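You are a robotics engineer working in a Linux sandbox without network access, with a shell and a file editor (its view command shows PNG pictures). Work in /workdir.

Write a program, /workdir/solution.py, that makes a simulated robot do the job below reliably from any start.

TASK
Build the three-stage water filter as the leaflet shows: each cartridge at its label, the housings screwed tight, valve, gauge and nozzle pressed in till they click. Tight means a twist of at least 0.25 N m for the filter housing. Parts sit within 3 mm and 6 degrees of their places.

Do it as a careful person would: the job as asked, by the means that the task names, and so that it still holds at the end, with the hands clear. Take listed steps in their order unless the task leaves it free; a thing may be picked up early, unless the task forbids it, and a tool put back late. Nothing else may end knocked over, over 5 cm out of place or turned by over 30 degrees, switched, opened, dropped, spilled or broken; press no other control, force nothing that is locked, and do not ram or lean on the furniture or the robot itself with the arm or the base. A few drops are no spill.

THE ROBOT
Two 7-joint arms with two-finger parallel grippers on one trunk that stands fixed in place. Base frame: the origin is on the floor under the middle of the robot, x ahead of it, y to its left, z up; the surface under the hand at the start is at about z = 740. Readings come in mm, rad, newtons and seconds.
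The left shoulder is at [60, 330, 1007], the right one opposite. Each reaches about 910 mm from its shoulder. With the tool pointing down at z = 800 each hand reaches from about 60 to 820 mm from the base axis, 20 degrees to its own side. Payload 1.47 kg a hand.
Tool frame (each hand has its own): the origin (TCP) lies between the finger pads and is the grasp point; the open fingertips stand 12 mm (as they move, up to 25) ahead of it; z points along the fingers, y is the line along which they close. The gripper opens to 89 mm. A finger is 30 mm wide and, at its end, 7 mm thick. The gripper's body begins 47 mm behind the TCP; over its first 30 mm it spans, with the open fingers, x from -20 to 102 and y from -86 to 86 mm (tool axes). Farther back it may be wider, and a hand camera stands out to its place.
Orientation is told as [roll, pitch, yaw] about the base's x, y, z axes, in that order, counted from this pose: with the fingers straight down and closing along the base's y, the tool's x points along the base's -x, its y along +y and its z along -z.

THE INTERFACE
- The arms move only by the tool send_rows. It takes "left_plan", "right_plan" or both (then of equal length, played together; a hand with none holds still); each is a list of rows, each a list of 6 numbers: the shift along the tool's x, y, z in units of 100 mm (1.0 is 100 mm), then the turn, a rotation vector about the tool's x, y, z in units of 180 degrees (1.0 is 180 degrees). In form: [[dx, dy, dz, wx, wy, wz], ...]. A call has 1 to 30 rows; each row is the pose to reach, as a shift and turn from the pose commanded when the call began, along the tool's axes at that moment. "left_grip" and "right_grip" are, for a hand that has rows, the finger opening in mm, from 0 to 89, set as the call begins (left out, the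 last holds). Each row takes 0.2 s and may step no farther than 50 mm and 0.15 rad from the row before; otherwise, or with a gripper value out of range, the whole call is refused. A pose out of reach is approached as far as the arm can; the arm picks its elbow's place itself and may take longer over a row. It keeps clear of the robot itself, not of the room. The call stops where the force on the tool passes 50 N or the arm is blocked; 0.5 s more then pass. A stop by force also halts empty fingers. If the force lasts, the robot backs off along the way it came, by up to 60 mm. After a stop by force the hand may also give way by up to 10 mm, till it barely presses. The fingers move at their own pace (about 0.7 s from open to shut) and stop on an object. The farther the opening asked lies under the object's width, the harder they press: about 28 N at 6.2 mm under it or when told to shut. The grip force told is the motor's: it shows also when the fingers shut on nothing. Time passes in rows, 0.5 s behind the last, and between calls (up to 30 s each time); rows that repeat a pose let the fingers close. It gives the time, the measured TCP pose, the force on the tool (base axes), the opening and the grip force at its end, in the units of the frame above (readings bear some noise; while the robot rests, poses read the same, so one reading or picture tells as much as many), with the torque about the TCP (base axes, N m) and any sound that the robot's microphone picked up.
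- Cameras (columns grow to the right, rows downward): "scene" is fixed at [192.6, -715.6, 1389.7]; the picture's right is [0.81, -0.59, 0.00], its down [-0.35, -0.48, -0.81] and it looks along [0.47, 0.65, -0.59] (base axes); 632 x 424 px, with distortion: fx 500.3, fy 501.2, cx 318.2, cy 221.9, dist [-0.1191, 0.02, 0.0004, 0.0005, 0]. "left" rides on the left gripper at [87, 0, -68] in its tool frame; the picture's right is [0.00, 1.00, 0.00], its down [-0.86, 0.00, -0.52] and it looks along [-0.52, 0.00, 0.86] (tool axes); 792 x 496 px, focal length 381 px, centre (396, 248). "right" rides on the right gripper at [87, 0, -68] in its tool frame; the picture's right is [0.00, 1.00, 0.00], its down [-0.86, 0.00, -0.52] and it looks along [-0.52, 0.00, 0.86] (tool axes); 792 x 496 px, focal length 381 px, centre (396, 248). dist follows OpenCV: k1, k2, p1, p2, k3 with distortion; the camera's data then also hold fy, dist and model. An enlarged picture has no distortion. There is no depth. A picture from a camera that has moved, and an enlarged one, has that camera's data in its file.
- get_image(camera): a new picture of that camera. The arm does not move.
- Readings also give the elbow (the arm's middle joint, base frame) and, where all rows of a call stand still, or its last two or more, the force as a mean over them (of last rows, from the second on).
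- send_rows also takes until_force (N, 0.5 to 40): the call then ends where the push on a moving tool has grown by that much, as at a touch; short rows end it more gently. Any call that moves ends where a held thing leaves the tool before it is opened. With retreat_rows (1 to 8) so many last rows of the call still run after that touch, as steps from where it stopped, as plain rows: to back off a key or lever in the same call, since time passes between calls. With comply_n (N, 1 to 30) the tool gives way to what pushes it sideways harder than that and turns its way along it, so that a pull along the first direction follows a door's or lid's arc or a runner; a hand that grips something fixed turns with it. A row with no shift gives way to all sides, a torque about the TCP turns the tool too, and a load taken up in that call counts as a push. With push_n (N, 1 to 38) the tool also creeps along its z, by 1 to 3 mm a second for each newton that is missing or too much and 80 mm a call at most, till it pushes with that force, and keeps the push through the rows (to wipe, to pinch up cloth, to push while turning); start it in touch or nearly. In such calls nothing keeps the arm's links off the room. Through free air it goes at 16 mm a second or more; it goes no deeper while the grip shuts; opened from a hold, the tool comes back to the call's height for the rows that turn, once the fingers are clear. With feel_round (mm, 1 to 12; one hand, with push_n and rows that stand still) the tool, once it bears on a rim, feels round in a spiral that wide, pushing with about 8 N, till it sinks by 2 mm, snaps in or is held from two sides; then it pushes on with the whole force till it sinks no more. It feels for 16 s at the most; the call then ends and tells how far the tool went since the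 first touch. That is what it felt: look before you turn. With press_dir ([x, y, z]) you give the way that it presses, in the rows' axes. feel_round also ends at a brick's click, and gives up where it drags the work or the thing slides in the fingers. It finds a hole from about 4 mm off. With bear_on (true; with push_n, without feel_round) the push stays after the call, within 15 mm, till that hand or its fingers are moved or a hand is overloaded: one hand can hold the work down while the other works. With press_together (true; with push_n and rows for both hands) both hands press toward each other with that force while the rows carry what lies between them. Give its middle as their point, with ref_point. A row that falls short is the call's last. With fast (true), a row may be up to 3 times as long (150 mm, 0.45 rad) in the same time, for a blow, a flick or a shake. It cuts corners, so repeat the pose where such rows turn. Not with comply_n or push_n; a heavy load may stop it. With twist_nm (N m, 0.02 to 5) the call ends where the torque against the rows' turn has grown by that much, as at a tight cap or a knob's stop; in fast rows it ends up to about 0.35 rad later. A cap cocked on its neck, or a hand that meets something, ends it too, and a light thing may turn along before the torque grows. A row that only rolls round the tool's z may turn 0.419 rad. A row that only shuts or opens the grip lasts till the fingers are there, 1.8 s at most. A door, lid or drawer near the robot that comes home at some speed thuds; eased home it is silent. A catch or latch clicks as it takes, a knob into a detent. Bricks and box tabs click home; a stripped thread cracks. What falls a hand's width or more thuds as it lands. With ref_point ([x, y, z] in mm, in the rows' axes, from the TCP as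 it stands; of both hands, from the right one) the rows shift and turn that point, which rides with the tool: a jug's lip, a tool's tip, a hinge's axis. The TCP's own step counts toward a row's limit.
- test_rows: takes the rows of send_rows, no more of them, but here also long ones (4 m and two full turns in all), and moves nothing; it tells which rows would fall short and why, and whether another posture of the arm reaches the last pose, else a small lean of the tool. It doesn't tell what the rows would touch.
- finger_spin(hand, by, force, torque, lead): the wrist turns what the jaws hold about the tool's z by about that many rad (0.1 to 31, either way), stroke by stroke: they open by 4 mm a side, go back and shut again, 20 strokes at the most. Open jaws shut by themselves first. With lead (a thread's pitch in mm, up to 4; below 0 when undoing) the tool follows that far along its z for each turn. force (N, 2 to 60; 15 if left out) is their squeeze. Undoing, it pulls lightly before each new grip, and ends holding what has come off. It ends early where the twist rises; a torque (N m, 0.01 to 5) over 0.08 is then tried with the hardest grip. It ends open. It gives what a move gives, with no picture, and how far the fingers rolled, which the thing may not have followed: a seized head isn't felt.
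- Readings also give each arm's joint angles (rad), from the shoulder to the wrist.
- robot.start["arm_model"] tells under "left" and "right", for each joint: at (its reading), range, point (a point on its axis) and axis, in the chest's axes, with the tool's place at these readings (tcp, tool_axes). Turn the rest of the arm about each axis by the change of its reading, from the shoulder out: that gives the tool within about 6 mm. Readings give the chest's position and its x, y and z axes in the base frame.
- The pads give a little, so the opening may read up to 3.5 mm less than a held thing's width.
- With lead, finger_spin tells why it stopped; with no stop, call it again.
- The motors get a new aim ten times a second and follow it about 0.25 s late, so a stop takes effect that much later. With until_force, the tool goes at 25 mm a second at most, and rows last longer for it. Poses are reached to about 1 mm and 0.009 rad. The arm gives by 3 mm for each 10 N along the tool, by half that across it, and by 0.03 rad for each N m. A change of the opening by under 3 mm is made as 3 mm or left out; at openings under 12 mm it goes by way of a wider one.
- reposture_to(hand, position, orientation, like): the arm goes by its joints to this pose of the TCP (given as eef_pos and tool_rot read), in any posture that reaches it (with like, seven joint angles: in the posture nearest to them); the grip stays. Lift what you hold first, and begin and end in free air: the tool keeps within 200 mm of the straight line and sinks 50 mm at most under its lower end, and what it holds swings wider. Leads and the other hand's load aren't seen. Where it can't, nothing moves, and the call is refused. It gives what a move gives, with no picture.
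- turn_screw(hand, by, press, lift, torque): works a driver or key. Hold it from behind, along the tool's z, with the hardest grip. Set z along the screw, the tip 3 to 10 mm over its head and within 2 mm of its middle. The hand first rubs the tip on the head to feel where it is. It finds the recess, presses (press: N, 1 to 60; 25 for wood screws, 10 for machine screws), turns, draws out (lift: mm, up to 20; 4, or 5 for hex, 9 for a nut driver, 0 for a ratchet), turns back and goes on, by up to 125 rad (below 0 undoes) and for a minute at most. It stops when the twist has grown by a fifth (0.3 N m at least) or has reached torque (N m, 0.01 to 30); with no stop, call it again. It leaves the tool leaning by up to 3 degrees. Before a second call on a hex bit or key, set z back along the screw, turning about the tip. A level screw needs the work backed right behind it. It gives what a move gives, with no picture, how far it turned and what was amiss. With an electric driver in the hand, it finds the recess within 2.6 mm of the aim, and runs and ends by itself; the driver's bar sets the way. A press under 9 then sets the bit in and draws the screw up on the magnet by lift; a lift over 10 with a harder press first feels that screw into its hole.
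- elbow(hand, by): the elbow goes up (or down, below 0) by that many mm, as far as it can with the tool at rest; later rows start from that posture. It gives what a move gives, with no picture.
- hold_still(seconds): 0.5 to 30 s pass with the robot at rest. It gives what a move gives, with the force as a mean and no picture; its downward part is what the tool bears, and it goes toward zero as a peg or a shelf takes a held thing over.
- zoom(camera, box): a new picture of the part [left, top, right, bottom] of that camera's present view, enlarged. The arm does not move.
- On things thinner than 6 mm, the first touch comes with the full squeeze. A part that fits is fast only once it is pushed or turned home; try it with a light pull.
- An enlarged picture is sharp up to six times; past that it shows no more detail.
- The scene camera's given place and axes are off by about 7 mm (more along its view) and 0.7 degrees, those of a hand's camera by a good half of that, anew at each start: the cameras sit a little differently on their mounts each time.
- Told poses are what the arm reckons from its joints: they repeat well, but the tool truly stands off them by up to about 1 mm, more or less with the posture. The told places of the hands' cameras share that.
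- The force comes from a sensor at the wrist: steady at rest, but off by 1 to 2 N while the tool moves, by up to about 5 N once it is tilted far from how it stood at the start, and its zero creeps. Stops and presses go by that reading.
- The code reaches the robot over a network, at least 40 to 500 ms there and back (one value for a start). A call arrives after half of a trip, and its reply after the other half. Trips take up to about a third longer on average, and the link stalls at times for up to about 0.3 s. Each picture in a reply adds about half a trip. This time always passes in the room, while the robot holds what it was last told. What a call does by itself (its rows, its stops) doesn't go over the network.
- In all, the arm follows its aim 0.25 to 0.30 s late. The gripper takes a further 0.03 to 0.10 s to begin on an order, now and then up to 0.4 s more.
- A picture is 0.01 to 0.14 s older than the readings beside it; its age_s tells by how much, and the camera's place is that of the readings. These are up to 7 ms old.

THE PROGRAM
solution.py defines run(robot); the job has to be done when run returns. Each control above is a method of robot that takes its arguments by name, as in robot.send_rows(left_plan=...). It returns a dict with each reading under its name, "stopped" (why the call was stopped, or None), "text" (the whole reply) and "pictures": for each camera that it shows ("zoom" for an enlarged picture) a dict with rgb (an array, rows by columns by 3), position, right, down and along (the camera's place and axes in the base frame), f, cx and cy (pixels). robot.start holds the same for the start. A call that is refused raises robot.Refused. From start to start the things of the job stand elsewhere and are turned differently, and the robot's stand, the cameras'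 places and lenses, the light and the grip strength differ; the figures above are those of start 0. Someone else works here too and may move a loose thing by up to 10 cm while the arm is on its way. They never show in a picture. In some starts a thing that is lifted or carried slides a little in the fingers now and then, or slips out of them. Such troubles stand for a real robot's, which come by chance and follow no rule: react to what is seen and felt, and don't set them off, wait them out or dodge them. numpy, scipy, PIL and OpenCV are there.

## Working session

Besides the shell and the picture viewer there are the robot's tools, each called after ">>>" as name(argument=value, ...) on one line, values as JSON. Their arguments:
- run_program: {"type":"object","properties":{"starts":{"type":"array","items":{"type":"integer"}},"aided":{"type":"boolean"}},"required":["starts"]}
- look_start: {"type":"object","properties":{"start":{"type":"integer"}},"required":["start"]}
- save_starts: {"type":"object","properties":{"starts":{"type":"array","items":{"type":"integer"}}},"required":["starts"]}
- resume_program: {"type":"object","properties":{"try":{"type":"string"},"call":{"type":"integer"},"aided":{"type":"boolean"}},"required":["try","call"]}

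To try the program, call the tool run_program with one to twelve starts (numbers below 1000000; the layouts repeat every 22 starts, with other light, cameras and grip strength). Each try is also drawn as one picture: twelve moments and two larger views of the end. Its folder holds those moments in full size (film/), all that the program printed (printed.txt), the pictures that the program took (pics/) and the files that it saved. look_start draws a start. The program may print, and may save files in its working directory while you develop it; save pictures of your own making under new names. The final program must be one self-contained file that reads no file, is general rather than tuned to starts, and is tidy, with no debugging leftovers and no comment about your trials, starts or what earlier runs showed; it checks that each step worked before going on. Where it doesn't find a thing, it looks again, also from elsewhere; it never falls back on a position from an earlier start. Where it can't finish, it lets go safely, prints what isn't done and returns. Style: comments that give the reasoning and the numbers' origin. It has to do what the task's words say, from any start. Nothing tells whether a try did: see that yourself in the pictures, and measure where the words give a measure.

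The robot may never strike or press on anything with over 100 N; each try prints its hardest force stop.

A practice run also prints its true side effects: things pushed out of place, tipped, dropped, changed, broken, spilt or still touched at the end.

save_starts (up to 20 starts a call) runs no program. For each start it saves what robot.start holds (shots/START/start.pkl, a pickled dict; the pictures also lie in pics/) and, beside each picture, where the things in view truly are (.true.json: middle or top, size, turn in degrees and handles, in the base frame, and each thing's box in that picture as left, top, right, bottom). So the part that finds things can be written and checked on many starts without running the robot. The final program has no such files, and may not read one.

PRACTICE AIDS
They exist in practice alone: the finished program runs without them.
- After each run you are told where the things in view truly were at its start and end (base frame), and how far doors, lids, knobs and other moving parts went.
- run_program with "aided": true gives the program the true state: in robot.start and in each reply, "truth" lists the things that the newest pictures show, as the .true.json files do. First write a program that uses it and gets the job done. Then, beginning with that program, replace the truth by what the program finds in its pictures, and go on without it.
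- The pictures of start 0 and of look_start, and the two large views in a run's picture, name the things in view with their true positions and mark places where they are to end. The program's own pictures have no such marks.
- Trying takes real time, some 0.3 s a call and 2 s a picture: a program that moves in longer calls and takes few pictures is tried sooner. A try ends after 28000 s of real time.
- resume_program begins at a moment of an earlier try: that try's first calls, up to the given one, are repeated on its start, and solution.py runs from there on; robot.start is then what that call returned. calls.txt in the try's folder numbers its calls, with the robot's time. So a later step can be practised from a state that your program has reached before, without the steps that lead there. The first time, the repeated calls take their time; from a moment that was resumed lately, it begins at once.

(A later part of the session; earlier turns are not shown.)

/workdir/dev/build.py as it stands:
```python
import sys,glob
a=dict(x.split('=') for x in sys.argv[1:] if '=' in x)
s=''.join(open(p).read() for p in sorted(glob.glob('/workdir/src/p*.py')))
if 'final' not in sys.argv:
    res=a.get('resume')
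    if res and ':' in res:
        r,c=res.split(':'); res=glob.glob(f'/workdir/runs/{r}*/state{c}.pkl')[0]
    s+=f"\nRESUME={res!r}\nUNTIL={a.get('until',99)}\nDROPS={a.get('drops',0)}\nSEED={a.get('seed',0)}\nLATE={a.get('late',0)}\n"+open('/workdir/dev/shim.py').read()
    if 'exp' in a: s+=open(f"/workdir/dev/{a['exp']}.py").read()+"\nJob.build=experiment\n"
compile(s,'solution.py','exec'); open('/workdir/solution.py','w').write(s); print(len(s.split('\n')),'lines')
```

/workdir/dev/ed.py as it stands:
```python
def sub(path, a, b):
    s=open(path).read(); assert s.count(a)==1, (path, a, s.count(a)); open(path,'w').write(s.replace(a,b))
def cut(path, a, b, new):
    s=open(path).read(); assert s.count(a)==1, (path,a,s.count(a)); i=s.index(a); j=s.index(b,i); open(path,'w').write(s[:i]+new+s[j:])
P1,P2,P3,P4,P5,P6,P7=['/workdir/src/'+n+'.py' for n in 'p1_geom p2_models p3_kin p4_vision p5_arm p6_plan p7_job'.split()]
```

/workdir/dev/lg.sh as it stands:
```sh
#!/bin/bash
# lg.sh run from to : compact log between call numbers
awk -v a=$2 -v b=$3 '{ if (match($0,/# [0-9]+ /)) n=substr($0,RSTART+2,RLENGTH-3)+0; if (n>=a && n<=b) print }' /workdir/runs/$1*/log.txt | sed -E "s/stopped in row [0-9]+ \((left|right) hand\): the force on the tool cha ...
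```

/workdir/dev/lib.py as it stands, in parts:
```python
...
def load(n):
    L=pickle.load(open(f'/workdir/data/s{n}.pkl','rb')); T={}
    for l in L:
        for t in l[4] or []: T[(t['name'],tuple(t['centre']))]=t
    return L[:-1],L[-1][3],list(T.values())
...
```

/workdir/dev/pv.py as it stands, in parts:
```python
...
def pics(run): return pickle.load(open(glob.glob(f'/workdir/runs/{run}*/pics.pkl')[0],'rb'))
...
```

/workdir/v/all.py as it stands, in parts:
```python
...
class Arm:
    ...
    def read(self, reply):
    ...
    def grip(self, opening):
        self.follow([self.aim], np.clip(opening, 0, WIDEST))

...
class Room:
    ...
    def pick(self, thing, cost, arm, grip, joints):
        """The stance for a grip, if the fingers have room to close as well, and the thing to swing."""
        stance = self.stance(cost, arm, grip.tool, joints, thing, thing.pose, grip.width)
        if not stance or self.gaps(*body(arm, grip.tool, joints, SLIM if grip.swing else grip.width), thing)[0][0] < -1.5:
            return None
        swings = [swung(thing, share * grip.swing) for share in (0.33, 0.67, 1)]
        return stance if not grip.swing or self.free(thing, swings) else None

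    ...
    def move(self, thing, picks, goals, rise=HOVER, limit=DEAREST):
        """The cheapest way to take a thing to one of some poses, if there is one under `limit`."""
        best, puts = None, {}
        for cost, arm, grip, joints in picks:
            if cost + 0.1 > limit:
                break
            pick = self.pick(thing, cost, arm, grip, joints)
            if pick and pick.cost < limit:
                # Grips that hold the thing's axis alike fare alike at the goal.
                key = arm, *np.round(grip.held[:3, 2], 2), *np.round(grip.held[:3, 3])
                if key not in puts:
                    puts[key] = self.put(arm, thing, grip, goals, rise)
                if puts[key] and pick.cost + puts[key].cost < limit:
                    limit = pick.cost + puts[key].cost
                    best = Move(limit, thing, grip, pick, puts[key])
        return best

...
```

```bash
cd /workdir; python3 - <<'E'
import pickle
st=pickle.load(open('runs/057_start128/state695.pkl','rb')); L=pickle.load(open('runs/057_start128/pics.pkl','rb'))
old=st['things']; new=[list(x) for x in old]
for x in new:
    if x[0]=='outlet nozzle': x[1]=[q for k,q,f in L[121]['after'] if k==x[0]][0]
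    if x[0]=='fitting block': x[1]=[q for k,q,f in L[137]['after'] if k==x[0]][0]
st['things']=[tuple(x) for x in new]; st['call']=775
pickle.dump(st,open('runs/057_start128/state775.pkl','wb'))
E
python3 dev/build.py resume=057_start128:775
export OMP_NUM_THREADS=1; (python3 dev/t1.py 0 1 2 3 4 5 6 7 8 9 10 11 12 13 14 15 16 17 18 19 20 21 > v/t1.txt 2>&1; python3 dev/t25.py 0 1 2 3 4 5 6 7 8 9 10 11 12 13 14 15 16 17 18 19 20 21 > v/dry.txt 2>&1) > /dev/null 2>&1 &
```

```text
2669 lines
```

>>> resume_program(try="057_start128", call=774, aided=true)

```text
start 128: the program ran to its end; ended at 2193 s after 184 calls; force stops 0; side effects: none; picture: runs/058_start128/film.png
truly, at the start (base frame, mm): seal ring middle [604.0, -201.0, 760.0], turned -103.0 degrees; core tube middle [707.0, -361.0, 790.0], turned -75.0 degrees; sediment cartridge middle [694.0, 343.0, 776.0], turned -8.0 degrees; seal ring middle [692.0, -221.0, 760.0], turned -103.0 degrees; core tube middle [755.0, -348.0, 790.0], turned -75.0 degrees; carbon cartridge middle [767.0, 244.0, 776.0], turned -63.0 degrees; seal ring middle [780.0, -240.0, 760.0], turned -103.0 degrees; core tube middle [804.0, -334.0, 790.0], turned -75.0 degrees; resin cartridge middle [450.0, 204.0, 776.0], turned 16.0 degrees; filter housing middle [446.0, 369.0, 767.0], turned 74.0 degrees; filter housing middle [638.0, 448.0, 767.0], turned 29.0 degrees; filter housing middle [749.0, 481.0, 767.0], turned 95.0 degrees; inlet valve middle [724.0, -40.0, 748.0], turned -17.0 degrees; pressure gauge middle [854.0, -2.0, 762.0], turned -24.0 degrees; outlet nozzle middle [777.0, -120.0, 789.0], turned -90.0 degrees; seal holder middle [692.0, -221.0, 750.0], turned -103.0 degrees
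truly, at the end (base frame, mm): seal ring middle [640.0, 70.0, 772.0], turned 138.0 degrees; sediment cartridge middle [641.0, 158.0, 820.0], turned 23.0 degrees; seal ring middle [641.0, 158.0, 772.0], turned -60.0 degrees; core tube middle [640.0, 70.0, 814.0], turned 15.0 degrees; carbon cartridge middle [639.0, 70.0, 820.0], turned -17.0 degrees; seal ring middle [640.0, -19.0, 772.0], turned -52.0 degrees; core tube middle [640.0, 158.0, 814.0], turned -31.0 degrees; resin cartridge middle [640.0, -18.0, 820.0], turned -13.0 degrees; filter housing middle [640.0, -18.0, 821.0], turned 43.0 degrees; filter housing middle [640.0, 158.0, 821.0], turned -109.0 degrees; filter housing middle [640.0, 70.0, 821.0], turned 58.0 degrees; inlet valve middle [608.0, 238.0, 804.0], turned -89.0 degrees; pressure gauge middle [672.0, 238.0, 794.0], turned -90.0 degrees; outlet nozzle middle [640.0, -108.0, 813.0], turned -90.0 degrees
[783] Trying again, as the outlet nozzle had to be raked out of a corner.
[804] Trying again, as the outlet nozzle had to be raked out of a corner.
[825] Trying again, as the outlet nozzle had to be raked out of a corner.
[959] END calls 959 t 2193 cpu 376 pics 29
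```

```bash
cd /workdir; dev/lg.sh 058_start128 775 960 | grep -v -E "send [0-9] \{g: (89|14)" | grep -v "^ *# [0-9]* [0-9]*s . send 1 \[" | head -130; cat v/t1.txt v/dry.txt
```

```text
 # 776 1788s R send 1 {g: 0.0} [641.3 -8.2 980.3] F [ 0.2 1.2 -0.3] w 0.0 
 # 778 1791s R send 2 [713.8 -24.4 861.3] F [0.3 1. 0.6] w 0.0 
 # 779 1797s R send 28 {u: 3} [714.2 -24.3 790.8] F [ 0.5 0.7 -0.2] w 0.0 
 # 780 1799s R send 8 {u: 3} [714.5 -24.4 786.8] F [0.4 0.4 0.7] w 0.0 TOUCH
 # 781 1801s R send 5 {u: 3} [714.3 -24.5 786.6] F [0.7 0.6 0.3] w 0.0 TOUCH
 # 782 1805s R send 20 {'push_n': 4} [714.7 -84.5 769.5] F [0.8 0.9 4.4] w 0.0 
 # 783 1808s R send 7 [714.3 -84.8 837.2] F [ 0.8 0.9 -0.5] w 0.0 
Trying again, as the outlet nozzle had to be raked out of a corner.
> recover
 # 785 1810s R send 3 [714.2 -84.2 896.3] F [ 0.4 1.3 -0.1] w 13.9 
 > take_stock
 < take_stock missing []
> make_room outlet nozzle
> rake outlet nozzle
 # 797 1858s R send 1 {g: 0.0} [624.5 29.2 980.5] F [ 0.3 0.8 -0.6] w 0.0 
 # 799 1862s R send 2 [724.5 -85.4 852.5] F [ 0.5 0.8 -0.3] w 0.0 
 # 800 1869s R send 28 {u: 3} [724.8 -85.4 782.7] F [ 0.2 1.2 -0.6] w 0.0 
 # 801 1871s R send 8 {u: 3} [724.6 -85.2 773.7] F [ 0.7 0.3 -0.4] w 0.0 
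 # 803 1875s R send 12 {u: 12} [ 739.9 -111.3 774.7] F [ 0.3 0.7 -0.8] w 0.0 
 # 804 1877s R send 7 [ 739.4 -111.3 844.4] F [ 0.3 0. -1.3] w 0.0 
Trying again, as the outlet nozzle had to be raked out of a corner.
> recover
 # 806 1880s R send 3 [ 739.9 -111.1 905.3] F [-0.1 0.8 -0.2] w 13.9 
 > take_stock
 < take_stock missing []
> make_room outlet nozzle
> rake outlet nozzle
 # 818 1926s R send 1 {g: 0.0} [625.8 -6.3 980.3] F [ 0. 1.1 -0.5] w 0.0 
 # 820 1930s R send 2 [712.5 -61.7 860.3] F [ 0.2 0.8 -0.7] w 0.0 
 # 821 1936s R send 28 {u: 3} [711.9 -61.2 791. ] F [ 0.4 0.4 -0.5] w 0.0 
 # 822 1938s R send 8 {u: 3} [711.7 -61.1 785.5] F [-0.2 0.4 -0.3] w 0.0 TOUCH
 # 823 1940s R send 4 {u: 3} [711.9 -61.2 785.6] F [ 0.3 0.4 -0.1] w 0.0 TOUCH
 # 824 1944s R send 20 {'push_n': 4} [ 715.2 -117.9 773. ] F [8.9 5.8 2.1] Tz -0.12 w 0.0 
 # 825 1946s R send 7 [ 711.9 -121.2 838.3] F [-0.2 0.7 -0.5] Tz -0.08 w 0.0 
Trying again, as the outlet nozzle had to be raked out of a corner.
> recover
 # 827 1949s R send 3 [ 711.9 -121.2 898.4] F [ 0. 0.6 -0.8] Tz -0.05 w 13.9 
 > take_stock
 < take_stock missing []
> take outlet nozzle
 > come_to outlet nozzle
 # 840 1998s R send 1 {g: 27.12} [625.1 -6.5 980.4] F [ 0.1 0.9 -0.2] w 26.7 
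 # 842 2002s R send 3 [ 729.8 -100.7 842.3] F [-0.1 0.6 -0.2] w 26.7 
 # 843 picture 12 right come_to
 < come_to right lean 46/46 cost 6.1 w 20 s -13 o 27 back 0/0 err [ 1.3 -1.3 0.4] tilt 90/90 yaw -159/-161.0
 # 845 2009s R send 28 {u: 5} [ 730.4 -101.8 771.7] F [-0.3 0.6 -0.1] Tz -0.06 w 26.7 
 # 846 2010s R send 1 {g: 0.0} [ 730.2 -101.8 771.5] F [-0.3 0.9 -0.1] w 19.1 
 # 847 2013s R send 10 {u: 14} [ 730.1 -102.5 801.1] F [ 0. 0.5 -0.8] w 19.1 
> set_down
 # 848 2015s R send 4 [ 730.7 -101.8 890.8] F [ 0.2 0.7 -1.3] w 19.1 
 # 851 2019s R send 4 [459.7 -0.2 812. ] F [ 0.1 0.6 -0.5] w 19.1 
 # 852 2026s R send 30 {u: 3} [459.5 -0.6 776.2] F [ 0.3 0.7 -0.8] w 19.1 
 # 853 2028s R send 11 {u: 3} [459.4 -0.4 771.7] F [0.5 0.8 0.2] w 19.1 TOUCH
 # 854 2029s R send 7 {u: 3} [459.4 -0.5 771.7] F [0.3 0.7 0.4] w 19.1 TOUCH
 # 856 2031s R send 1 {g: 34.1} [459.2 -0.7 772. ] F [0. 0.8 0.1] w 34.0 
 # 857 2033s R send 7 [459.8 -0.5 842.6] F [0.3 1. 0. ] Tz 0.06 w 34.0 
 # 858 picture 13 right set_down
 gone? outlet nozzle False moved 4.9 err [-1.4 -3.7 0.4] tilt 90/90 yaw -121/-120.0
> take outlet nozzle
 > come_to outlet nozzle
 # 859 2035s R send 1 {g: 33.0} [459.9 -0.6 842.2] F [0.4 0.8 0. ] w 34.0 
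 # 860 2036s R send 2 [445.2 3.7 839. ] F [0.3 1. 0. ] Tz 0.07 w 34.0 
 # 861 picture 14 right come_to
 < come_to right lean 50/40 cost 0.4 w 19 s 0 o 33 back 0/45 err [-0.6 -3.2 0.4] tilt 90/90 yaw -120/-120.0
 # 863 2043s R send 28 {u: 5} [446.4 3.8 769.4] F [-0.1 0.9 0.1] w 34.0 
 # 865 2045s R send 1 {g: 0.0} [445.4 4.3 768.5] F [0. 1.2 0.1] Tz 0.06 w 18.5 
 # 866 2048s R send 10 {u: 14} [445.4 4.4 799.2] F [ 0.1 0.4 -0.6] w 18.5 
> insert outlet nozzle
 # 867 2050s R send 5 [445.5 4.1 903.2] F [ 0. 0.9 -0.8] Tz 0.05 w 18.5 
 # 870 2057s R send 3 [ 651.9 -114.7 850.9] F [-0.1 1.2 -0.6] w 18.5 
 # 871 picture 15 right aim
 > measure_load
 < measure_load [641.5 -98.2 810.8] share 0.27 err [ 0.2 -0.1 2.3] tilt 1/0 yaw 45/45.0
 > mouth outlet nozzle
 < mouth [ 0.3 -0.1 46.4]
 # 872 2059s R send 2 [ 651.8 -114.8 840.1] F [-0.2 0.6 -0.8] w 18.5 
 > lower
 # 873 2062s R send 16 {u: 3.5} [ 652.2 -114.6 827.9] F [-0.2 0.6 0.2] w 18.5 TOUCH
 # 874 2064s R send 6 {u: 3.5} [ 652.2 -114.6 827.9] F [0. 0.6 0.1] w 18.5 TOUCH
 # 875 2073s R send 2 {'push_n': 5, 'feel_round': 4} [ 651. -113.2 823. ] F [ 0.3 -0.4 0. ] w 18.5 stopped in row 2 (right hand): it sank and bears again, or is held from two sides
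 # 877 2075s R send 5 {u: 3.5} [ 650.8 -113.5 824. ] F [ 0.1 0.7 -0.1] w 18.5 TOUCH
 # 878 2076s R send 5 {u: 3.5} [ 650.8 -113.5 824. ] F [-0.1 0.6 0.2] w 18.5 TOUCH
 # 879 picture 16 right push_past_seal
 > measure_load
 < measure_load [640.4 -97.3 783.6] share 0.49 err [0.2 0.3 0.7] tilt 1/1 yaw 44/45.0
 > press
 # 889 2086s R send 1 {g: 33.5} [ 650.9 -113.4 818.8] F [ 0. 0.4 -0.7] w 33.3 
 # 890 2088s R send 6 [ 667.4 -136.9 853.5] F [-0.1 0.6 -0.4] w 33.3 
 # 891 2090s R send 7 [ 667.1 -137.1 923.8] F [0.1 0.8 0. ] w 33.3 
> seat outlet nozzle
 > inspect outlet nozzle
 < inspect foot 777.4 err [ 0.2 0.3 -0.7] tilt 2/2 yaw 44/45.0
 # 903 2107s R send 1 {g: 22.0} [ 661. -132.7 882.4] F [-0.1 0.8 -0.2] w 21.4 
 # 907 2116s R send 18 {u: 5} [641.7 -95.6 850.5] F [ 0.4 0.5 -0.5] w 21.4 
 # 908 2117s R send 1 {g: 0.0} [641.8 -95.6 850.9] F [0.3 0.6 0. ] w 7.9 
 # 909 2122s R send 20 [640.4 -98. 851.5] F [-1.1 -0.7 2.2] w 7.9 
 # 910 2124s R send 1 {g: 22.0} [640.3 -98. 851.4] F [ 0.2 0.6 -0.5] w 21.4 
 # 911 2126s R send 7 [640.9 -98. 921.3] F [-0.2 0.7 0.1] w 22.1 
 > inspect outlet nozzle
 # 912 2127s R send 2 [ 640.6 -131.1 943.6] F [-0.1 0.7 -0.7] w 22.1 
 < inspect foot 779.0 err [ 0.9 -0.1 0.3] tilt 0/0 yaw -89/-89.0
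 # 924 2144s R send 1 {g: 22.0} [ 660.6 -132.2 882.6] F [ 0. 0.8 -0.3] w 21.4 
 # 925 2145s R send 2 [ 660.9 -132.5 912.9] F [ 0.4 0.7 -0.5] w 21.4 
 # 928 2152s R send 18 {u: 5} [641.4 -98.3 852.6] F [ 0.4 0.7 -0.5] w 21.4 
 # 929 2153s R send 1 {g: 0.0} [641.2 -98.3 852.6] F [-0.5 0.5 -0.2] w 7.9 
 > press
 # 942 2165s R send 1 {g: 22.0} [640.9 -98.1 845.1] F [ 0.3 0.6 -0.5] w 21.4 
 # 943 2167s R send 7 [641.1 -97.7 915.5] F [ 0.2 0.5 -0.3] w 21.4 
 > inspect outlet nozzle
 < inspect foot 773.2 err [ 1.1 -0. 0.6] tilt 0/0 yaw -89/-90.0
END calls 959 t 2193 cpu 376 pics 29
0: M 0.38 -> [640.1 -29.8] -90.0 0.72 ll55 sh49 fb79 tb48 sr71 sr69 sr69 sc72 cc44 rc78 fh48 fh47 fh42 iv45 pg70 on55 ct42 ct40 ct31 25s
1: M 0.43 -> [640.8  70.3] -90.0 0.71 ll56 sh56 fb71 tb50 sr77 sr76 sr73 sc67 cc45 rc67 fh54 fh50 fh50 iv44 pg59 on46 ct61 ct52 ct49 27s
2: M 0.58 -> [ 640.4 -130.2] -90.0 0.73 ll56 sh55 fb83 tb54 sr76 sr73 sr73 sc66 cc42 rc76 fh54 fh48 fh41 iv48 pg35 on61 ct54 ct48 ct44 27s
3: M 0.58 -> [639.1 -30.2] -90.1 0.70 ll56 sh67 fb78 tb57 sr84 sr84 sr82 sc72 cc45 rc65 fh55 fh53 fh52 iv46 pg74 on26 ct62 ct62 ct57 26s
4: M 0.44 -> [640.4 -30. ] -90.0 0.78 ll60 sh64 fb74 tb53 sr85 sr82 sr82 sc65 cc48 rc65 fh57 fh55 fh55 iv50 pg66 on52 ct60 ct54 ct53 27s
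5: M 0.35 -> [639.9 -30. ] -90.0 0.68 ll56 sh63 fb78 tb52 sr83 sr82 sr81 sc61 cc38 rc56 fh46 fh45 fh44 iv45 pg67 on54 ct66 ct57 ct56 28s
6: M 0.46 -> [640.1 -80.7] -90.1 0.75 ll56 sh58 fb73 tb52 sr83 sr81 sr80 sc66 cc42 rc75 fh54 fh54 fh52 iv49 pg67 on49(4!) ct63 ct62 ct58 28s
7: M 0.30 -> [ 640.6 -130.4] -90.0 0.76 ll56 sh66 fb82 tb59 sr85 sr85 sr85 sc60 cc52 rc78 fh52 fh51 fh49 iv51 pg29 on57 ct63 ct59 ct55 25s
8: M 0.63 -> [ 609.3 -319.7] 90.0 0.76 ll59 sh62 fb81 tb58 sr87 sr84 sr81 sc63 cc55 rc78 fh61 fh58 fh52 iv49 pg75 on48 ct60 ct54 ct49 24s
9: M 0.49 -> [639.7 -30.6] -90.0 0.75 ll60 sh61 fb78 tb51 sr80 sr78 sr76 sc65 cc46 rc69 fh56 fh51 fh49 iv49 pg70 on50 ct50 ct46 ct45 26s
10: M 0.50 -> [640.7 -31. ] -90.0 0.69 ll59 sh60 fb84 tb48 sr79 sr79 sr77 sc69 cc40 rc68 fh52 fh48 fh47 iv32(3!) pg69 on43 ct57 ct41 ct40 26s
11: M 0.47 -> [640.  -80.3] -90.0 0.73 ll57 sh51 fb79 tb49 sr72 sr70 sr69 sc65 cc42 rc77 fh55 fh55 fh42 iv44 pg67 on54 ct44 ct36 ct36 26s
12: M 0.40 -> [639.5  69.2] -90.1 0.76 ll60 sh63 fb69 tb57 sr84 sr83 sr82 sc67 cc46 rc77 fh49 fh47 fh46 iv48 pg73 on35 ct70 ct68 ct66 26s
13: M 0.36 -> [640.2  70.1] -90.0 0.74 ll57 sh52 fb76 tb43 sr76 sr75 sr74 sc63 cc41 rc63 fh56 fh53 fh49 iv48 pg64 on53 ct61 ct51 ct46 25s
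14: M 0.43 -> [640.7  19.9] -90.0 0.74 ll62 sh58 fb84 tb45 sr83 sr81 sr81 sc64 cc35 rc74 fh58 fh58 fh54 iv45 pg72 on53 ct63 ct63 ct56 27s
15: M 0.40 -> [639.8 -30.5] -90.0 0.75 ll60 sh62 fb79 tb51 sr80 sr80 sr77 sc65 cc39 rc65 fh50 fh48 fh47 iv42 pg31 on50 ct53 ct51 ct49 27s
16: M 0.27 -> [640.5 -30.1] -89.9 0.75 ll59 sh60 fb72 tb52 sr80 sr78 sr77 sc70 cc49 rc74 fh60 fh55 fh48 iv51 pg69 on54 ct56 ct56 ct53 28s
17: M 0.48 -> [639.8 -29.8] -90.0 0.71 ll53 sh49 fb75 tb41 sr72 sr72 sr72 sc65 cc45 rc78 fh50 fh47 fh45 iv45 pg66 on50 ct43 ct38 ct37 25s
18: M 0.41 -> [640.5  69.1] -90.0 0.76 ll65 sh64 fb73 tb53 sr83 sr82 sr81 sc64 cc48 rc68 fh57 fh51 fh50 iv51 pg78 on49 ct66 ct63 ct55 25s
19: M 0.58 -> [639.7 -30.3] -90.0 0.72 ll57 sh60 fb81 tb52 sr76 sr75 sr73 sc72 cc44 rc71 fh45 fh43 fh41 iv46 pg68 on52 ct50 ct44 ct36 26s
20: M 0.39 -> [640.   69.8] -90.0 0.77 ll57 sh67 fb79 tb56 sr87 sr84 sr82 sc70 cc47 rc75 fh58 fh51 fh48 iv50 pg76 on60 ct68 ct62 ct58 25s
21: M 0.56 -> [639.1 -30.1] -90.0 0.68 ll57(3!) sh51 fb79 tb46 sr71 sr68 sr65 sc57 cc37 rc59 fh53 fh42 fh40 iv40 pg67 on39 ct44 ct37 ct29 25s
0: o8 views [4, 4] srR0/0(0.8) cock0.0 srR0/0(0.8) cock0.0 srR0/0(0.8) cock0.0 ivR45/45(1.5)w28s-7> ctR15/15(0.1) ctR15/15(0.1) ctR15/15(0.1) scL15/15(0.1) ccL30/30(0.2) rcL30/30(0.2) fhL0/0(0.0) fhL60/30(0.4) fhL30/60(0.5) ivL50/40(0.3)w26 i3= pgR60/30(1.3)w38> !!the pressure gauge is held so that it can't be set down ['fill', 'fetch', 'find_way', 'bring_near', 'move_to', 'set_down', 'set_down', 'put'] onR40/50(0.4)w19 i3= calls 373 repos 124 100s 
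     ik right [ 499. -316.  783.] ease 0.15 err 0 ['cock', 'cock', 'reach_in', '<lambda>', 'line']
1: o8 views [4, 4] srL8/8(2.6) cock0.0 srR0/0(0.9) cock0.0 srR0/0(0.8) cock0.0 ivL15/15(2.0)w19> onR30/30(2.6)w50s51> ctR30/30(0.2) ctR15/15(0.1) ctR15/15(0.1) scL0/0(0.0) ccL30/30(0.2) rcL15/15(0.1) fhL30/60(0.5) fhR60/30(0.8) fhL30/60(0.7) ivR50/40(0.4)w26 i3= pgL30/30(1.1)w38 i3= onR60/30(0.3)w19 i3= calls 414 repos 143 90s
2: o8 views [4, 4] srR0/0(0.8) cock0.0 srR0/0(0.8) cock0.0 srR0/0(1.1) cock0.0 pgR30/30(1.3)w40> ivR30/30(1.6)w64> onR30/30(2.0)w64s-41> ctR15/15(0.1) ctR15/15(0.1) ctR15/15(0.1) scL15/15(0.1) ccL30/30(0.2) rcR0/0(0.0) fhL15/15(0.1) fhR60/30(0.5) fhL15/75(1.1) ivL50/40(0.5)w26 i3= pgL50/40(0.4)w38 i3= onL30/60(0.6)w19 i3X calls 420 repos 133 104s
/workdir/v/all.py:1091: UserWarning: Gimbal lock detected. Setting third angle to zero since it is not possible to uniquely determine all angles.
  reply = getattr(self.robot, control)(**arguments)
3: o8 views [4, 4] srR0/0(0.8) cock0.0 srR0/0(0.8) cock0.0 srR0/0(0.8) cock0.0 pgR30/60(1.3)w38> ivR30/30(1.3)w30s-13> ctR15/15(0.1) ctR15/15(0.1) ctR15/15(0.1) scL0/0(0.0) ccL15/15(0.1) rcR15/15(0.1) fhL50/40(0.4) fhL50/40(1.0) fhL0/90(2.0) ivL60/30(0.4)w26 i3= pgL32/60(1.3)w38 i3= onR50/50(0.8)w19 i3= calls 408 repos 138 152s
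4: o8 views [4, 4] srR0/0(0.8) cock0.0 srR0/0(0.8) cock0.0 srR0/0(0.8) cock0.0 onR45/45(2.7)w61s61> ctR15/15(0.1) ctR15/15(0.1) ctR15/15(0.1) scL0/0(0.0) ccL15/15(0.1) rcL30/30(0.2) fhL30/60(1.2) fhL40/50(1.5) fhL15/75(1.7) ivL30/60(1.4)w26 i3= pgR15/15(1.6)w38 i3= onL50/40(0.4)w19 i3= calls 386 repos 127 61s
5: o8 views [4, 4] srR0/0(0.8) cock0.0 srR0/0(0.8) cock0.0 srR8/8(2.2) cock0.0 ivR15/15(1.8)w26> SLIDE onR0/0(2.4)w15> ctR15/15(0.1) ctR15/15(0.1) ctR15/15(0.1) scL15/15(0.1) ccL15/15(0.1) rcR15/15(0.1) fhL30/60(0.4) fhL60/30(0.5) fhL50/40(1.2) ivL30/60(0.4)w26 i3= pgR45/47(1.6)w38> pgL30/60(0.6)w38 i3= onR40/50(0.5)w19 i3= calls 444 repos 152 182s
6: o8 views [4, 4] srR0/0(0.8) cock0.0 srR0/0(0.8) cock0.0 srR0/0(0.8) cock0.0 ivR30/30(1.5)w64> ctR15/15(0.1) ctR15/15(0.1) ctR15/15(0.1) scL15/15(0.1) ccL15/15(0.1) rcR0/0(0.0) fhL60/30(0.5) fhL30/60(0.6) fhL60/30(0.5) ivR50/40(0.4)w26 i3= pgR15/15(0.7)w38 i3= onR30/60(2.4)w19 i3= calls 385 repos 127 55s
/workdir/v/all.py:1091: UserWarning: Gimbal lock detected. Setting third angle to zero since it is not possible to uniquely determine all angles.
  reply = getattr(self.robot, control)(**arguments)
7: o8 views [4, 4] srR0/0(0.8) cock0.0 srR0/0(0.8) cock0.0 srR0/0(0.8) cock0.0 pgR0/0(0.8)w40> ivR30/30(1.6)w65> ctR15/15(0.1) ctR15/15(0.1) ctR15/15(0.0) scR0/0(0.0) ccL30/30(0.2) rcR0/0(0.0) fhL40/50(0.4) fhL40/50(0.7) fhL0/90(2.1) ivL40/50(0.5)w26 i3= pgL60/30(0.3)w38 i3= onR40/50(0.4)w19 i3= calls 412 repos 140 70s
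8: o8 views [4, 4] srR0/0(0.8) cock0.0 srR8/8(2.0) cock0.0 SLIDE srR16/16(3.3) cock0.0 ivL60/60(1.0)w26> ctR15/15(0.1) ctR30/30(0.2) ctL30/30(0.2) scR15/15(0.1) ccR0/0(0.0) rcR40/40(1.0) fhR32/60(1.1) fhR0/0(1.1)> fhR50/40(0.4) fhR30/30(1.0)> fhL50/40(0.5) ivR50/40(0.4)w26 i3= pgR0/0(0.0)w38 i3= onL30/60(0.5)w19 i3= calls 427 repos 136 155s
/workdir/v/all.py:1091: UserWarning: Gimbal lock detected. Setting third angle to zero since it is not possible to uniquely determine all angles.
  reply = getattr(self.robot, control)(**arguments)
9: o8 views [4, 4] srR0/0(0.8) cock0.0 srR0/0(0.8) cock0.0 srR0/0(0.8) cock0.0 ctR15/15(0.1) ctR15/15(0.1) ctR15/15(0.1) scL0/0(0.0) ccL15/15(0.1) rcL30/30(0.2) fhL30/60(0.5) fhL40/50(0.9) fhL12/90(2.7) ivR40/50(0.5)w26 i3= pgR45/47(1.5)w38> pgL60/30(0.5)w38 i3= onR50/40(0.4)w19 i3= calls 388 repos 129 74s
/workdir/v/all.py:1091: UserWarning: Gimbal lock detected. Setting third angle to zero since it is not possible to uniquely determine all angles.
  reply = getattr(self.robot, control)(**arguments)
10: o8 views [4, 4] srR0/0(0.8) cock0.0 srR0/0(0.8) cock0.0 srR0/0(0.8) cock0.0 ivR30/30(1.6)w19> onR15/15(2.7)w32> ctR15/15(0.1) ctR15/15(0.1) ctR15/15(0.1) scL0/0(0.0) ccL15/15(0.1) rcR0/0(0.0) fhL60/30(0.5) fhL51/40(1.2) fhL0/90(1.8) ivL50/40(0.3)w19 i3= pgR45/52(1.6)w38> pgL30/60(0.6)w38 i3= onL60/30(0.4)w19 i3= calls 424 repos 139 126s
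/workdir/v/all.py:1091: UserWarning: Gimbal lock detected. Setting third angle to zero since it is not possible to uniquely determine all angles.
  reply = getattr(self.robot, control)(**arguments)
11: o8 views [4, 4] srR0/0(0.8) cock0.0 srR0/0(0.8) cock0.0 srR0/0(0.9) cock0.0 onR60/60(2.0)w25s-14> ctR15/15(0.1) ctR15/15(0.1) ctR15/15(0.1) scL0/0(0.1) ccL15/15(0.1) rcR15/15(0.1) fhL15/15(0.1) fhL50/40(0.5) fhL0/90(1.8) ivR30/60(0.5)w26 i3= pgR30/30(0.8)w38 i3= onR60/30(0.5)w19 i3= calls 387 repos 129 57s
12: o8 views [4, 4] srR16/16(2.9) cock0.0 srR0/0(0.8) cock0.0 srR0/0(0.8) cock0.0 pgR30/60(1.5)w37> ivL15/15(1.2)w34s-18> ctR30/30(0.2) ctR15/15(0.1) ctR15/15(0.1) scL0/0(0.0) ccL15/15(0.1) rcL15/15(0.1) fhL40/50(0.5) fhL30/60(0.6) fhL15/15(1.0)> fhR40/50(0.5) ivR60/30(0.5)w26 i3= pgL40/50(0.6)w38 i3= onR40/40(0.9)w19 i3= calls 422 repos 140 192s
```

```bash
cd /workdir; python3 - <<'E'
exec(open('/workdir/dev/ed.py').read())
sub(P6,'''                # Grips that hold the thing's axis alike fare alike at the goal.
                key = arm, *np.round(grip.held[:3, 2], 2), *np.round(grip.held[:3, 3])
                if key not in puts:
''','''                # Grips that hold the thing's axis alike fare much alike at the goal, so poor ones are worked out only once.
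                key = arm, *np.round(grip.held[:3, 2], 2), *np.round(grip.held[:3, 3])
                if key not in puts or puts[key] and pick.cost + puts[key].cost < limit:
''')
E
sleep 420; tail -n +18 v/dry.txt | grep -v -E "Warning|reply ="; OMP_NUM_THREADS=1 python3 dev/t25.py 0
```

```text
10: o8 views [4, 4] srR0/0(0.8) cock0.0 srR0/0(0.8) cock0.0 srR0/0(0.8) cock0.0 ivR30/30(1.6)w19> onR15/15(2.7)w32> ctR15/15(0.1) ctR15/15(0.1) ctR15/15(0.1) scL0/0(0.0) ccL15/15(0.1) rcR0/0(0.0) fhL60/30(0.5) fhL51/40(1.2) fhL0/90(1.8) ivL50/40(0.3)w19 i3= pgR45/52(1.6)w38> pgL30/60(0.6)w38 i3= onL60/30(0.4)w19 i3= calls 424 repos 139 126s
11: o8 views [4, 4] srR0/0(0.8) cock0.0 srR0/0(0.8) cock0.0 srR0/0(0.9) cock0.0 onR60/60(2.0)w25s-14> ctR15/15(0.1) ctR15/15(0.1) ctR15/15(0.1) scL0/0(0.1) ccL15/15(0.1) rcR15/15(0.1) fhL15/15(0.1) fhL50/40(0.5) fhL0/90(1.8) ivR30/60(0.5)w26 i3= pgR30/30(0.8)w38 i3= onR60/30(0.5)w19 i3= calls 387 repos 129 57s
12: o8 views [4, 4] srR16/16(2.9) cock0.0 srR0/0(0.8) cock0.0 srR0/0(0.8) cock0.0 pgR30/60(1.5)w37> ivL15/15(1.2)w34s-18> ctR30/30(0.2) ctR15/15(0.1) ctR15/15(0.1) scL0/0(0.0) ccL15/15(0.1) rcL15/15(0.1) fhL40/50(0.5) fhL30/60(0.6) fhL15/15(1.0)> fhR40/50(0.5) ivR60/30(0.5)w26 i3= pgL40/50(0.6)w38 i3= onR40/40(0.9)w19 i3= calls 422 repos 140 192s
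13: o8 views [4, 4] srL8/8(2.7) cock0.0 srR0/0(0.9) cock0.0 srR0/0(0.8) cock0.0 pgL30/60(1.5)w38> ivL15/15(1.6)w64> onL60/60(4.0)w12> ctR30/30(0.2) ctR15/15(0.1) ctR15/15(0.1) scL0/0(0.0) ccL15/15(0.1) rcL15/15(0.1) fhL50/40(1.0) fhL50/40(0.5) fhL32/60(1.5) ivL40/50(0.5)w26 i3= pgL40/50(0.4)w38 i3= onL60/30(0.5)w19 i3= calls 419 repos 136 176s
14: o8 views [4, 4] srR0/0(1.7) cock0.0 srR0/0(0.8) cock0.0 srR0/0(0.8) cock0.0 pgR30/60(1.4)w38> ivL15/15(0.2)w26> onR45/45(1.8)w19> ctR15/15(0.1) ctR15/15(0.1) ctR15/15(0.1) scL0/0(0.0) ccL0/0(0.0) rcR0/0(0.0) fhL30/60(0.4) fhL50/40(1.1) fhL51/40(1.3) ivL50/40(0.3)w26 i3= pgL40/50(0.6)w38 i3= onR40/50(0.5)w19 i3= calls 433 repos 155 156s
15: o8 views [4, 4] srR0/0(0.8) cock0.0 srR0/0(0.8) cock0.0 srR0/0(1.5) cock0.0 pgR15/15(1.0)w18> ivR15/15(1.8)w64> onR0/0(0.6)w19> ctR15/15(0.1) ctR15/15(0.1) ctR15/15(0.1) scL0/0(0.0) ccL15/15(0.1) rcR15/15(0.1) fhL30/60(0.6) fhL41/50(1.2) fhL61/30(1.2) ivL30/60(0.4)w26 i3= pgR50/40(0.9)w38 i3= onR40/50(0.4)w19 i3= calls 417 repos 136 93s
16: o8 views [4, 4] srR0/0(0.8) cock0.0 srR0/0(0.8) cock0.0 srR0/0(1.2) cock0.0 ivL30/30(1.2)w29s-10> SLIDE ctR15/15(0.1) ctR15/15(0.1) ctR15/15(0.1) scL0/0(0.0) ccL15/15(0.1) rcR0/0(0.0) fhL50/40(0.3) fhL60/30(0.6) fhL41/50(1.4) ivR50/40(0.4)w26 i3= pgR15/15(1.3)w38 i3= onR30/60(1.8)w19 i3= calls 402 repos 136 100s
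0: o8 views [4, 4] srR0/0(0.8) cock0.0 srR0/0(0.8) cock0.0 srR0/0(0.8) cock0.0 ivR45/45(1.5)w28s-7> ctR15/15(0.1) ctR15/15(0.1) ctR15/15(0.1) scL15/15(0.1) ccL30/30(0.2) rcL30/30(0.2) fhL0/0(0.0) fhL60/30(0.4) fhL30/60(0.5) ivL50/40(0.3)w26 i3= pgR45/47(1.4)w38> pgL30/60(0.6)w38 i3= onR40/50(0.4)w19 i3= calls 412 repos 141 82s 
     ik right [ 499. -316.  783.] ease 0.15 err 0 ['cock', 'cock', 'reach_in', '<lambda>', 'line']
```

```bash
cd /workdir; tail -n 7 v/dry.txt | grep -v -E "Warning|reply ="; pgrep -af "dev/t" ; grep -n "poor ones" src/p6_plan.py; ls runs | tail -3
```

```text
13: o8 views [4, 4] srL8/8(2.7) cock0.0 srR0/0(0.9) cock0.0 srR0/0(0.8) cock0.0 pgL30/60(1.5)w38> ivL15/15(1.6)w64> onL60/60(4.0)w12> ctR30/30(0.2) ctR15/15(0.1) ctR15/15(0.1) scL0/0(0.0) ccL15/15(0.1) rcL15/15(0.1) fhL50/40(1.0) fhL50/40(0.5) fhL32/60(1.5) ivL40/50(0.5)w26 i3= pgL40/50(0.4)w38 i3= onL60/30(0.5)w19 i3= calls 419 repos 136 176s
14: o8 views [4, 4] srR0/0(1.7) cock0.0 srR0/0(0.8) cock0.0 srR0/0(0.8) cock0.0 pgR30/60(1.4)w38> ivL15/15(0.2)w26> onR45/45(1.8)w19> ctR15/15(0.1) ctR15/15(0.1) ctR15/15(0.1) scL0/0(0.0) ccL0/0(0.0) rcR0/0(0.0) fhL30/60(0.4) fhL50/40(1.1) fhL51/40(1.3) ivL50/40(0.3)w26 i3= pgL40/50(0.6)w38 i3= onR40/50(0.5)w19 i3= calls 433 repos 155 156s
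15: o8 views [4, 4] srR0/0(0.8) cock0.0 srR0/0(0.8) cock0.0 srR0/0(1.5) cock0.0 pgR15/15(1.0)w18> ivR15/15(1.8)w64> onR0/0(0.6)w19> ctR15/15(0.1) ctR15/15(0.1) ctR15/15(0.1) scL0/0(0.0) ccL15/15(0.1) rcR15/15(0.1) fhL30/60(0.6) fhL41/50(1.2) fhL61/30(1.2) ivL30/60(0.4)w26 i3= pgR50/40(0.9)w38 i3= onR40/50(0.4)w19 i3= calls 417 repos 136 93s
16: o8 views [4, 4] srR0/0(0.8) cock0.0 srR0/0(0.8) cock0.0 srR0/0(1.2) cock0.0 ivL30/30(1.2)w29s-10> SLIDE ctR15/15(0.1) ctR15/15(0.1) ctR15/15(0.1) scL0/0(0.0) ccL15/15(0.1) rcR0/0(0.0) fhL50/40(0.3) fhL60/30(0.6) fhL41/50(1.4) ivR50/40(0.4)w26 i3= pgR15/15(1.3)w38 i3= onR30/60(1.8)w19 i3= calls 402 repos 136 100s
17: o8 views [4, 4] srR0/0(0.8) cock0.0 srR0/0(0.8) cock0.0 srR0/0(0.9) cock0.0 pgR30/60(1.5)w38> ivR45/45(2.1)w38s34> ctR15/15(0.1) ctR15/15(0.1) ctR15/15(0.1) scL0/0(0.0) ccL15/15(0.1) rcR0/0(0.0) fhL15/15(0.1) fhL50/40(0.4) fhL15/75(1.4) ivR30/60(0.4)w26 i3= pgR51/40(1.3)w38 i3= onR50/40(1.0)w19 i3= calls 407 repos 133 124s
18: o8 views [4, 4] srR16/16(2.9) cock0.0 srR0/0(0.9) cock0.0 srR16/16(2.8) cock0.0 pgR45/47(1.4)w38> ivR15/15(2.2)w64> ctR30/30(0.2) ctR15/15(0.1) ctR15/15(0.1) scL0/0(0.0) ccL15/15(0.1) rcR0/0(0.0) fhL30/60(0.5) fhL50/40(0.6) fhL40/50(0.6) ivL60/30(0.4)w26 i3= pgL30/60(0.6)w38 i3= onR40/40(0.9)w19 i3= calls 404 repos 135 94s
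19: o8 views [4, 4] srR0/0(0.8) cock0.0 srR0/0(0.8) cock0.0 srR0/0(1.1) cock0.0 ivL30/30(0.4)w26> onR0/0(1.9)w12> ctR15/15(0.1) ctR15/15(0.1) ctR15/15(0.1) scL15/15(0.1) ccL15/15(0.1) rcR0/0(0.0) fhL30/60(0.4) fhL50/40(0.7) fhL30/60(1.0) ivL30/60(0.4)w26 i3= pgR45/47(1.4)w38> pgL50/40(0.4)w38 i3= onL60/30(0.4)w19 i3= calls 439 repos 155 131s
297:                # Grips that hold the thing's axis alike fare much alike at the goal, so poor ones are worked out only once.
057_start118
057_start128
058_start128
```

```bash
cd /workdir; python3 dev/build.py final; cp solution.py v/final_059.py
```

```text
2543 lines
```

>>> run_program(starts=[150,151])

```text
start 150: the program ran to its end; ended at 1666 s after 765 calls; force stops 0; side effects: none; picture: runs/059_start150/film.png
truly, at the start (base frame, mm): seal ring middle [604.0, -201.0, 760.0], turned -103.0 degrees; core tube middle [707.0, -361.0, 790.0], turned -75.0 degrees; sediment cartridge middle [694.0, 343.0, 776.0], turned -8.0 degrees; seal ring middle [692.0, -221.0, 760.0], turned -103.0 degrees; core tube middle [755.0, -348.0, 790.0], turned -75.0 degrees; carbon cartridge middle [767.0, 244.0, 776.0], turned -63.0 degrees; seal ring middle [780.0, -240.0, 760.0], turned -103.0 degrees; core tube middle [804.0, -334.0, 790.0], turned -75.0 degrees; resin cartridge middle [450.0, 204.0, 776.0], turned 16.0 degrees; filter housing middle [446.0, 369.0, 767.0], turned 74.0 degrees; filter housing middle [638.0, 448.0, 767.0], turned 29.0 degrees; filter housing middle [749.0, 481.0, 767.0], turned 95.0 degrees; inlet valve middle [724.0, -40.0, 748.0], turned -17.0 degrees; pressure gauge middle [854.0, -2.0, 762.0], turned -24.0 degrees; outlet nozzle middle [777.0, -120.0,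 789.0], turned -90.0 degrees; seal holder middle [692.0, -221.0, 750.0], turned -103.0 degrees
truly, at the end (base frame, mm): seal ring middle [639.0, 70.0, 772.0], turned -76.0 degrees; sediment cartridge middle [641.0, 158.0, 820.0], turned 22.0 degrees; seal ring middle [639.0, 158.0, 772.0], turned -39.0 degrees; carbon cartridge middle [640.0, 70.0, 820.0], turned -16.0 degrees; core tube middle [640.0, 158.0, 814.0], turned -30.0 degrees; resin cartridge middle [639.0, -19.0, 820.0], turned -14.0 degrees; filter housing middle [640.0, -18.0, 821.0], turned 41.0 degrees; filter housing middle [640.0, 158.0, 821.0], turned -107.0 degrees; filter housing middle [640.0, 70.0, 821.0], turned 59.0 degrees; inlet valve middle [608.0, 238.0, 804.0], turned -90.0 degrees; pressure gauge middle [672.0, 238.0, 794.0], turned -90.0 degrees; outlet nozzle middle [640.0, -108.0, 813.0], turned -90.0 degrees
Trying again, as the outlet nozzle seems not to be where it was.

start 151: the program ran to its end; ended at 1990 s after 856 calls; force stops 0; side effects: none; picture: runs/059_start151/film.png
truly, at the start (base frame, mm): seal ring middle [570.0, -320.0, 760.0], turned -90.0 degrees; core tube middle [476.0, -402.0, 790.0], turned -110.0 degrees; sediment cartridge middle [776.0, 251.0, 776.0], turned 173.0 degrees; seal ring middle [660.0, -320.0, 760.0], turned -90.0 degrees; core tube middle [523.0, -420.0, 790.0], turned -110.0 degrees; carbon cartridge middle [707.0, 311.0, 776.0], turned 81.0 degrees; seal ring middle [750.0, -320.0, 760.0], turned -90.0 degrees; core tube middle [570.0, -437.0, 790.0], turned -110.0 degrees; resin cartridge middle [424.0, 158.0, 776.0], turned -135.0 degrees; filter housing middle [503.0, 420.0, 767.0], turned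 91.0 degrees; filter housing middle [629.0, 442.0, 767.0], turned 18.0 degrees; filter housing middle [763.0, 434.0, 767.0], turned 54.0 degrees; inlet valve middle [753.0, -10.0, 748.0], turned -103.0 degrees; pressure gauge middle [837.0, -142.0, 762.0], turned 156.0 degrees; outlet nozzle middle [771.0, -251.0, 747.0], turned 66.0 degrees; tube block middle [523.0, -420.0, 755.0], turned -110.0 degrees
truly, at the end (base frame, mm): sediment cartridge middle [640.0, 57.0, 820.0], turned 142.0 degrees; carbon cartridge middle [639.0, -32.0, 820.0], turned 47.0 degrees; seal ring middle [640.0, -118.0, 772.0], turned -124.0 degrees; core tube middle [640.0, -118.0, 814.0], turned -134.0 degrees; resin cartridge middle [641.0, -118.0, 820.0], turned -70.0 degrees; filter housing middle [640.0, -30.0, 821.0], turned 33.0 degrees; filter housing middle [640.0, 58.0, 821.0], turned -71.0 degrees; filter housing middle [640.0, -118.0, 821.0], turned 24.0 degrees; inlet valve middle [608.0, 138.0, 804.0], turned -91.0 degrees; pressure gauge middle [672.0, 138.0, 794.0], turned -91.0 degrees; outlet nozzle middle [640.0, -208.0, 813.0], turned -91.0 degrees
Trying again, as the resin cartridge left the fingers.
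```

```bash
cd /workdir; cmp solution.py v/final_059.py && echo same; tail -n 2 v/dry.txt; ls runs/059_start151 runs/059_start151/film
```

```text
same
20: o8 views [4, 4] srL0/0(1.4) cock0.0 srR0/0(0.9) cock0.0 srR0/0(0.8) cock0.0 SLIDE ctR30/30(0.2) ctR15/15(0.1) ctR15/15(0.1) scL15/15(0.1) ccL15/15(0.1) rcL15/15(0.1) fhL30/60(0.5) fhL50/40(0.6) fhL15/75(1.7) ivL0/90(2.3)w26 i3= pgL40/40(0.9)w38 i3= onR40/50(3.0)w19 i3= calls 377 repos 121 89s
21: o8 views [4, 4] srR0/0(0.8) cock0.0 srR0/0(0.8) cock0.0 srR0/0(0.8) cock0.0 ivR30/30(1.3)w32s13> onR0/0(2.4)w12> ctR15/15(0.1) ctR15/15(0.1) ctR15/15(0.1) scL0/0(0.0) ccL15/15(0.1) rcR15/15(0.1) fhR40/50(0.5) fhL50/40(0.5) fhL30/60(0.5) ivL30/60(0.4)w26 i3= pgR45/47(1.4)w38> pgL60/30(0.5)w38 i3= onR40/50(0.5)w19 i3= calls 429 repos 147 118s
runs/059_start151:
calls.txt
film
film.png
pics
printed.txt
solution.py

runs/059_start151/film:
00_0s.png
01_51s.png
02_110s.png
03_176s.png
04_273s.png
05_445s.png
06_613s.png
07_856s.png
08_1127s.png
09_1426s.png
10_1668s.png
11_1990s.png
```

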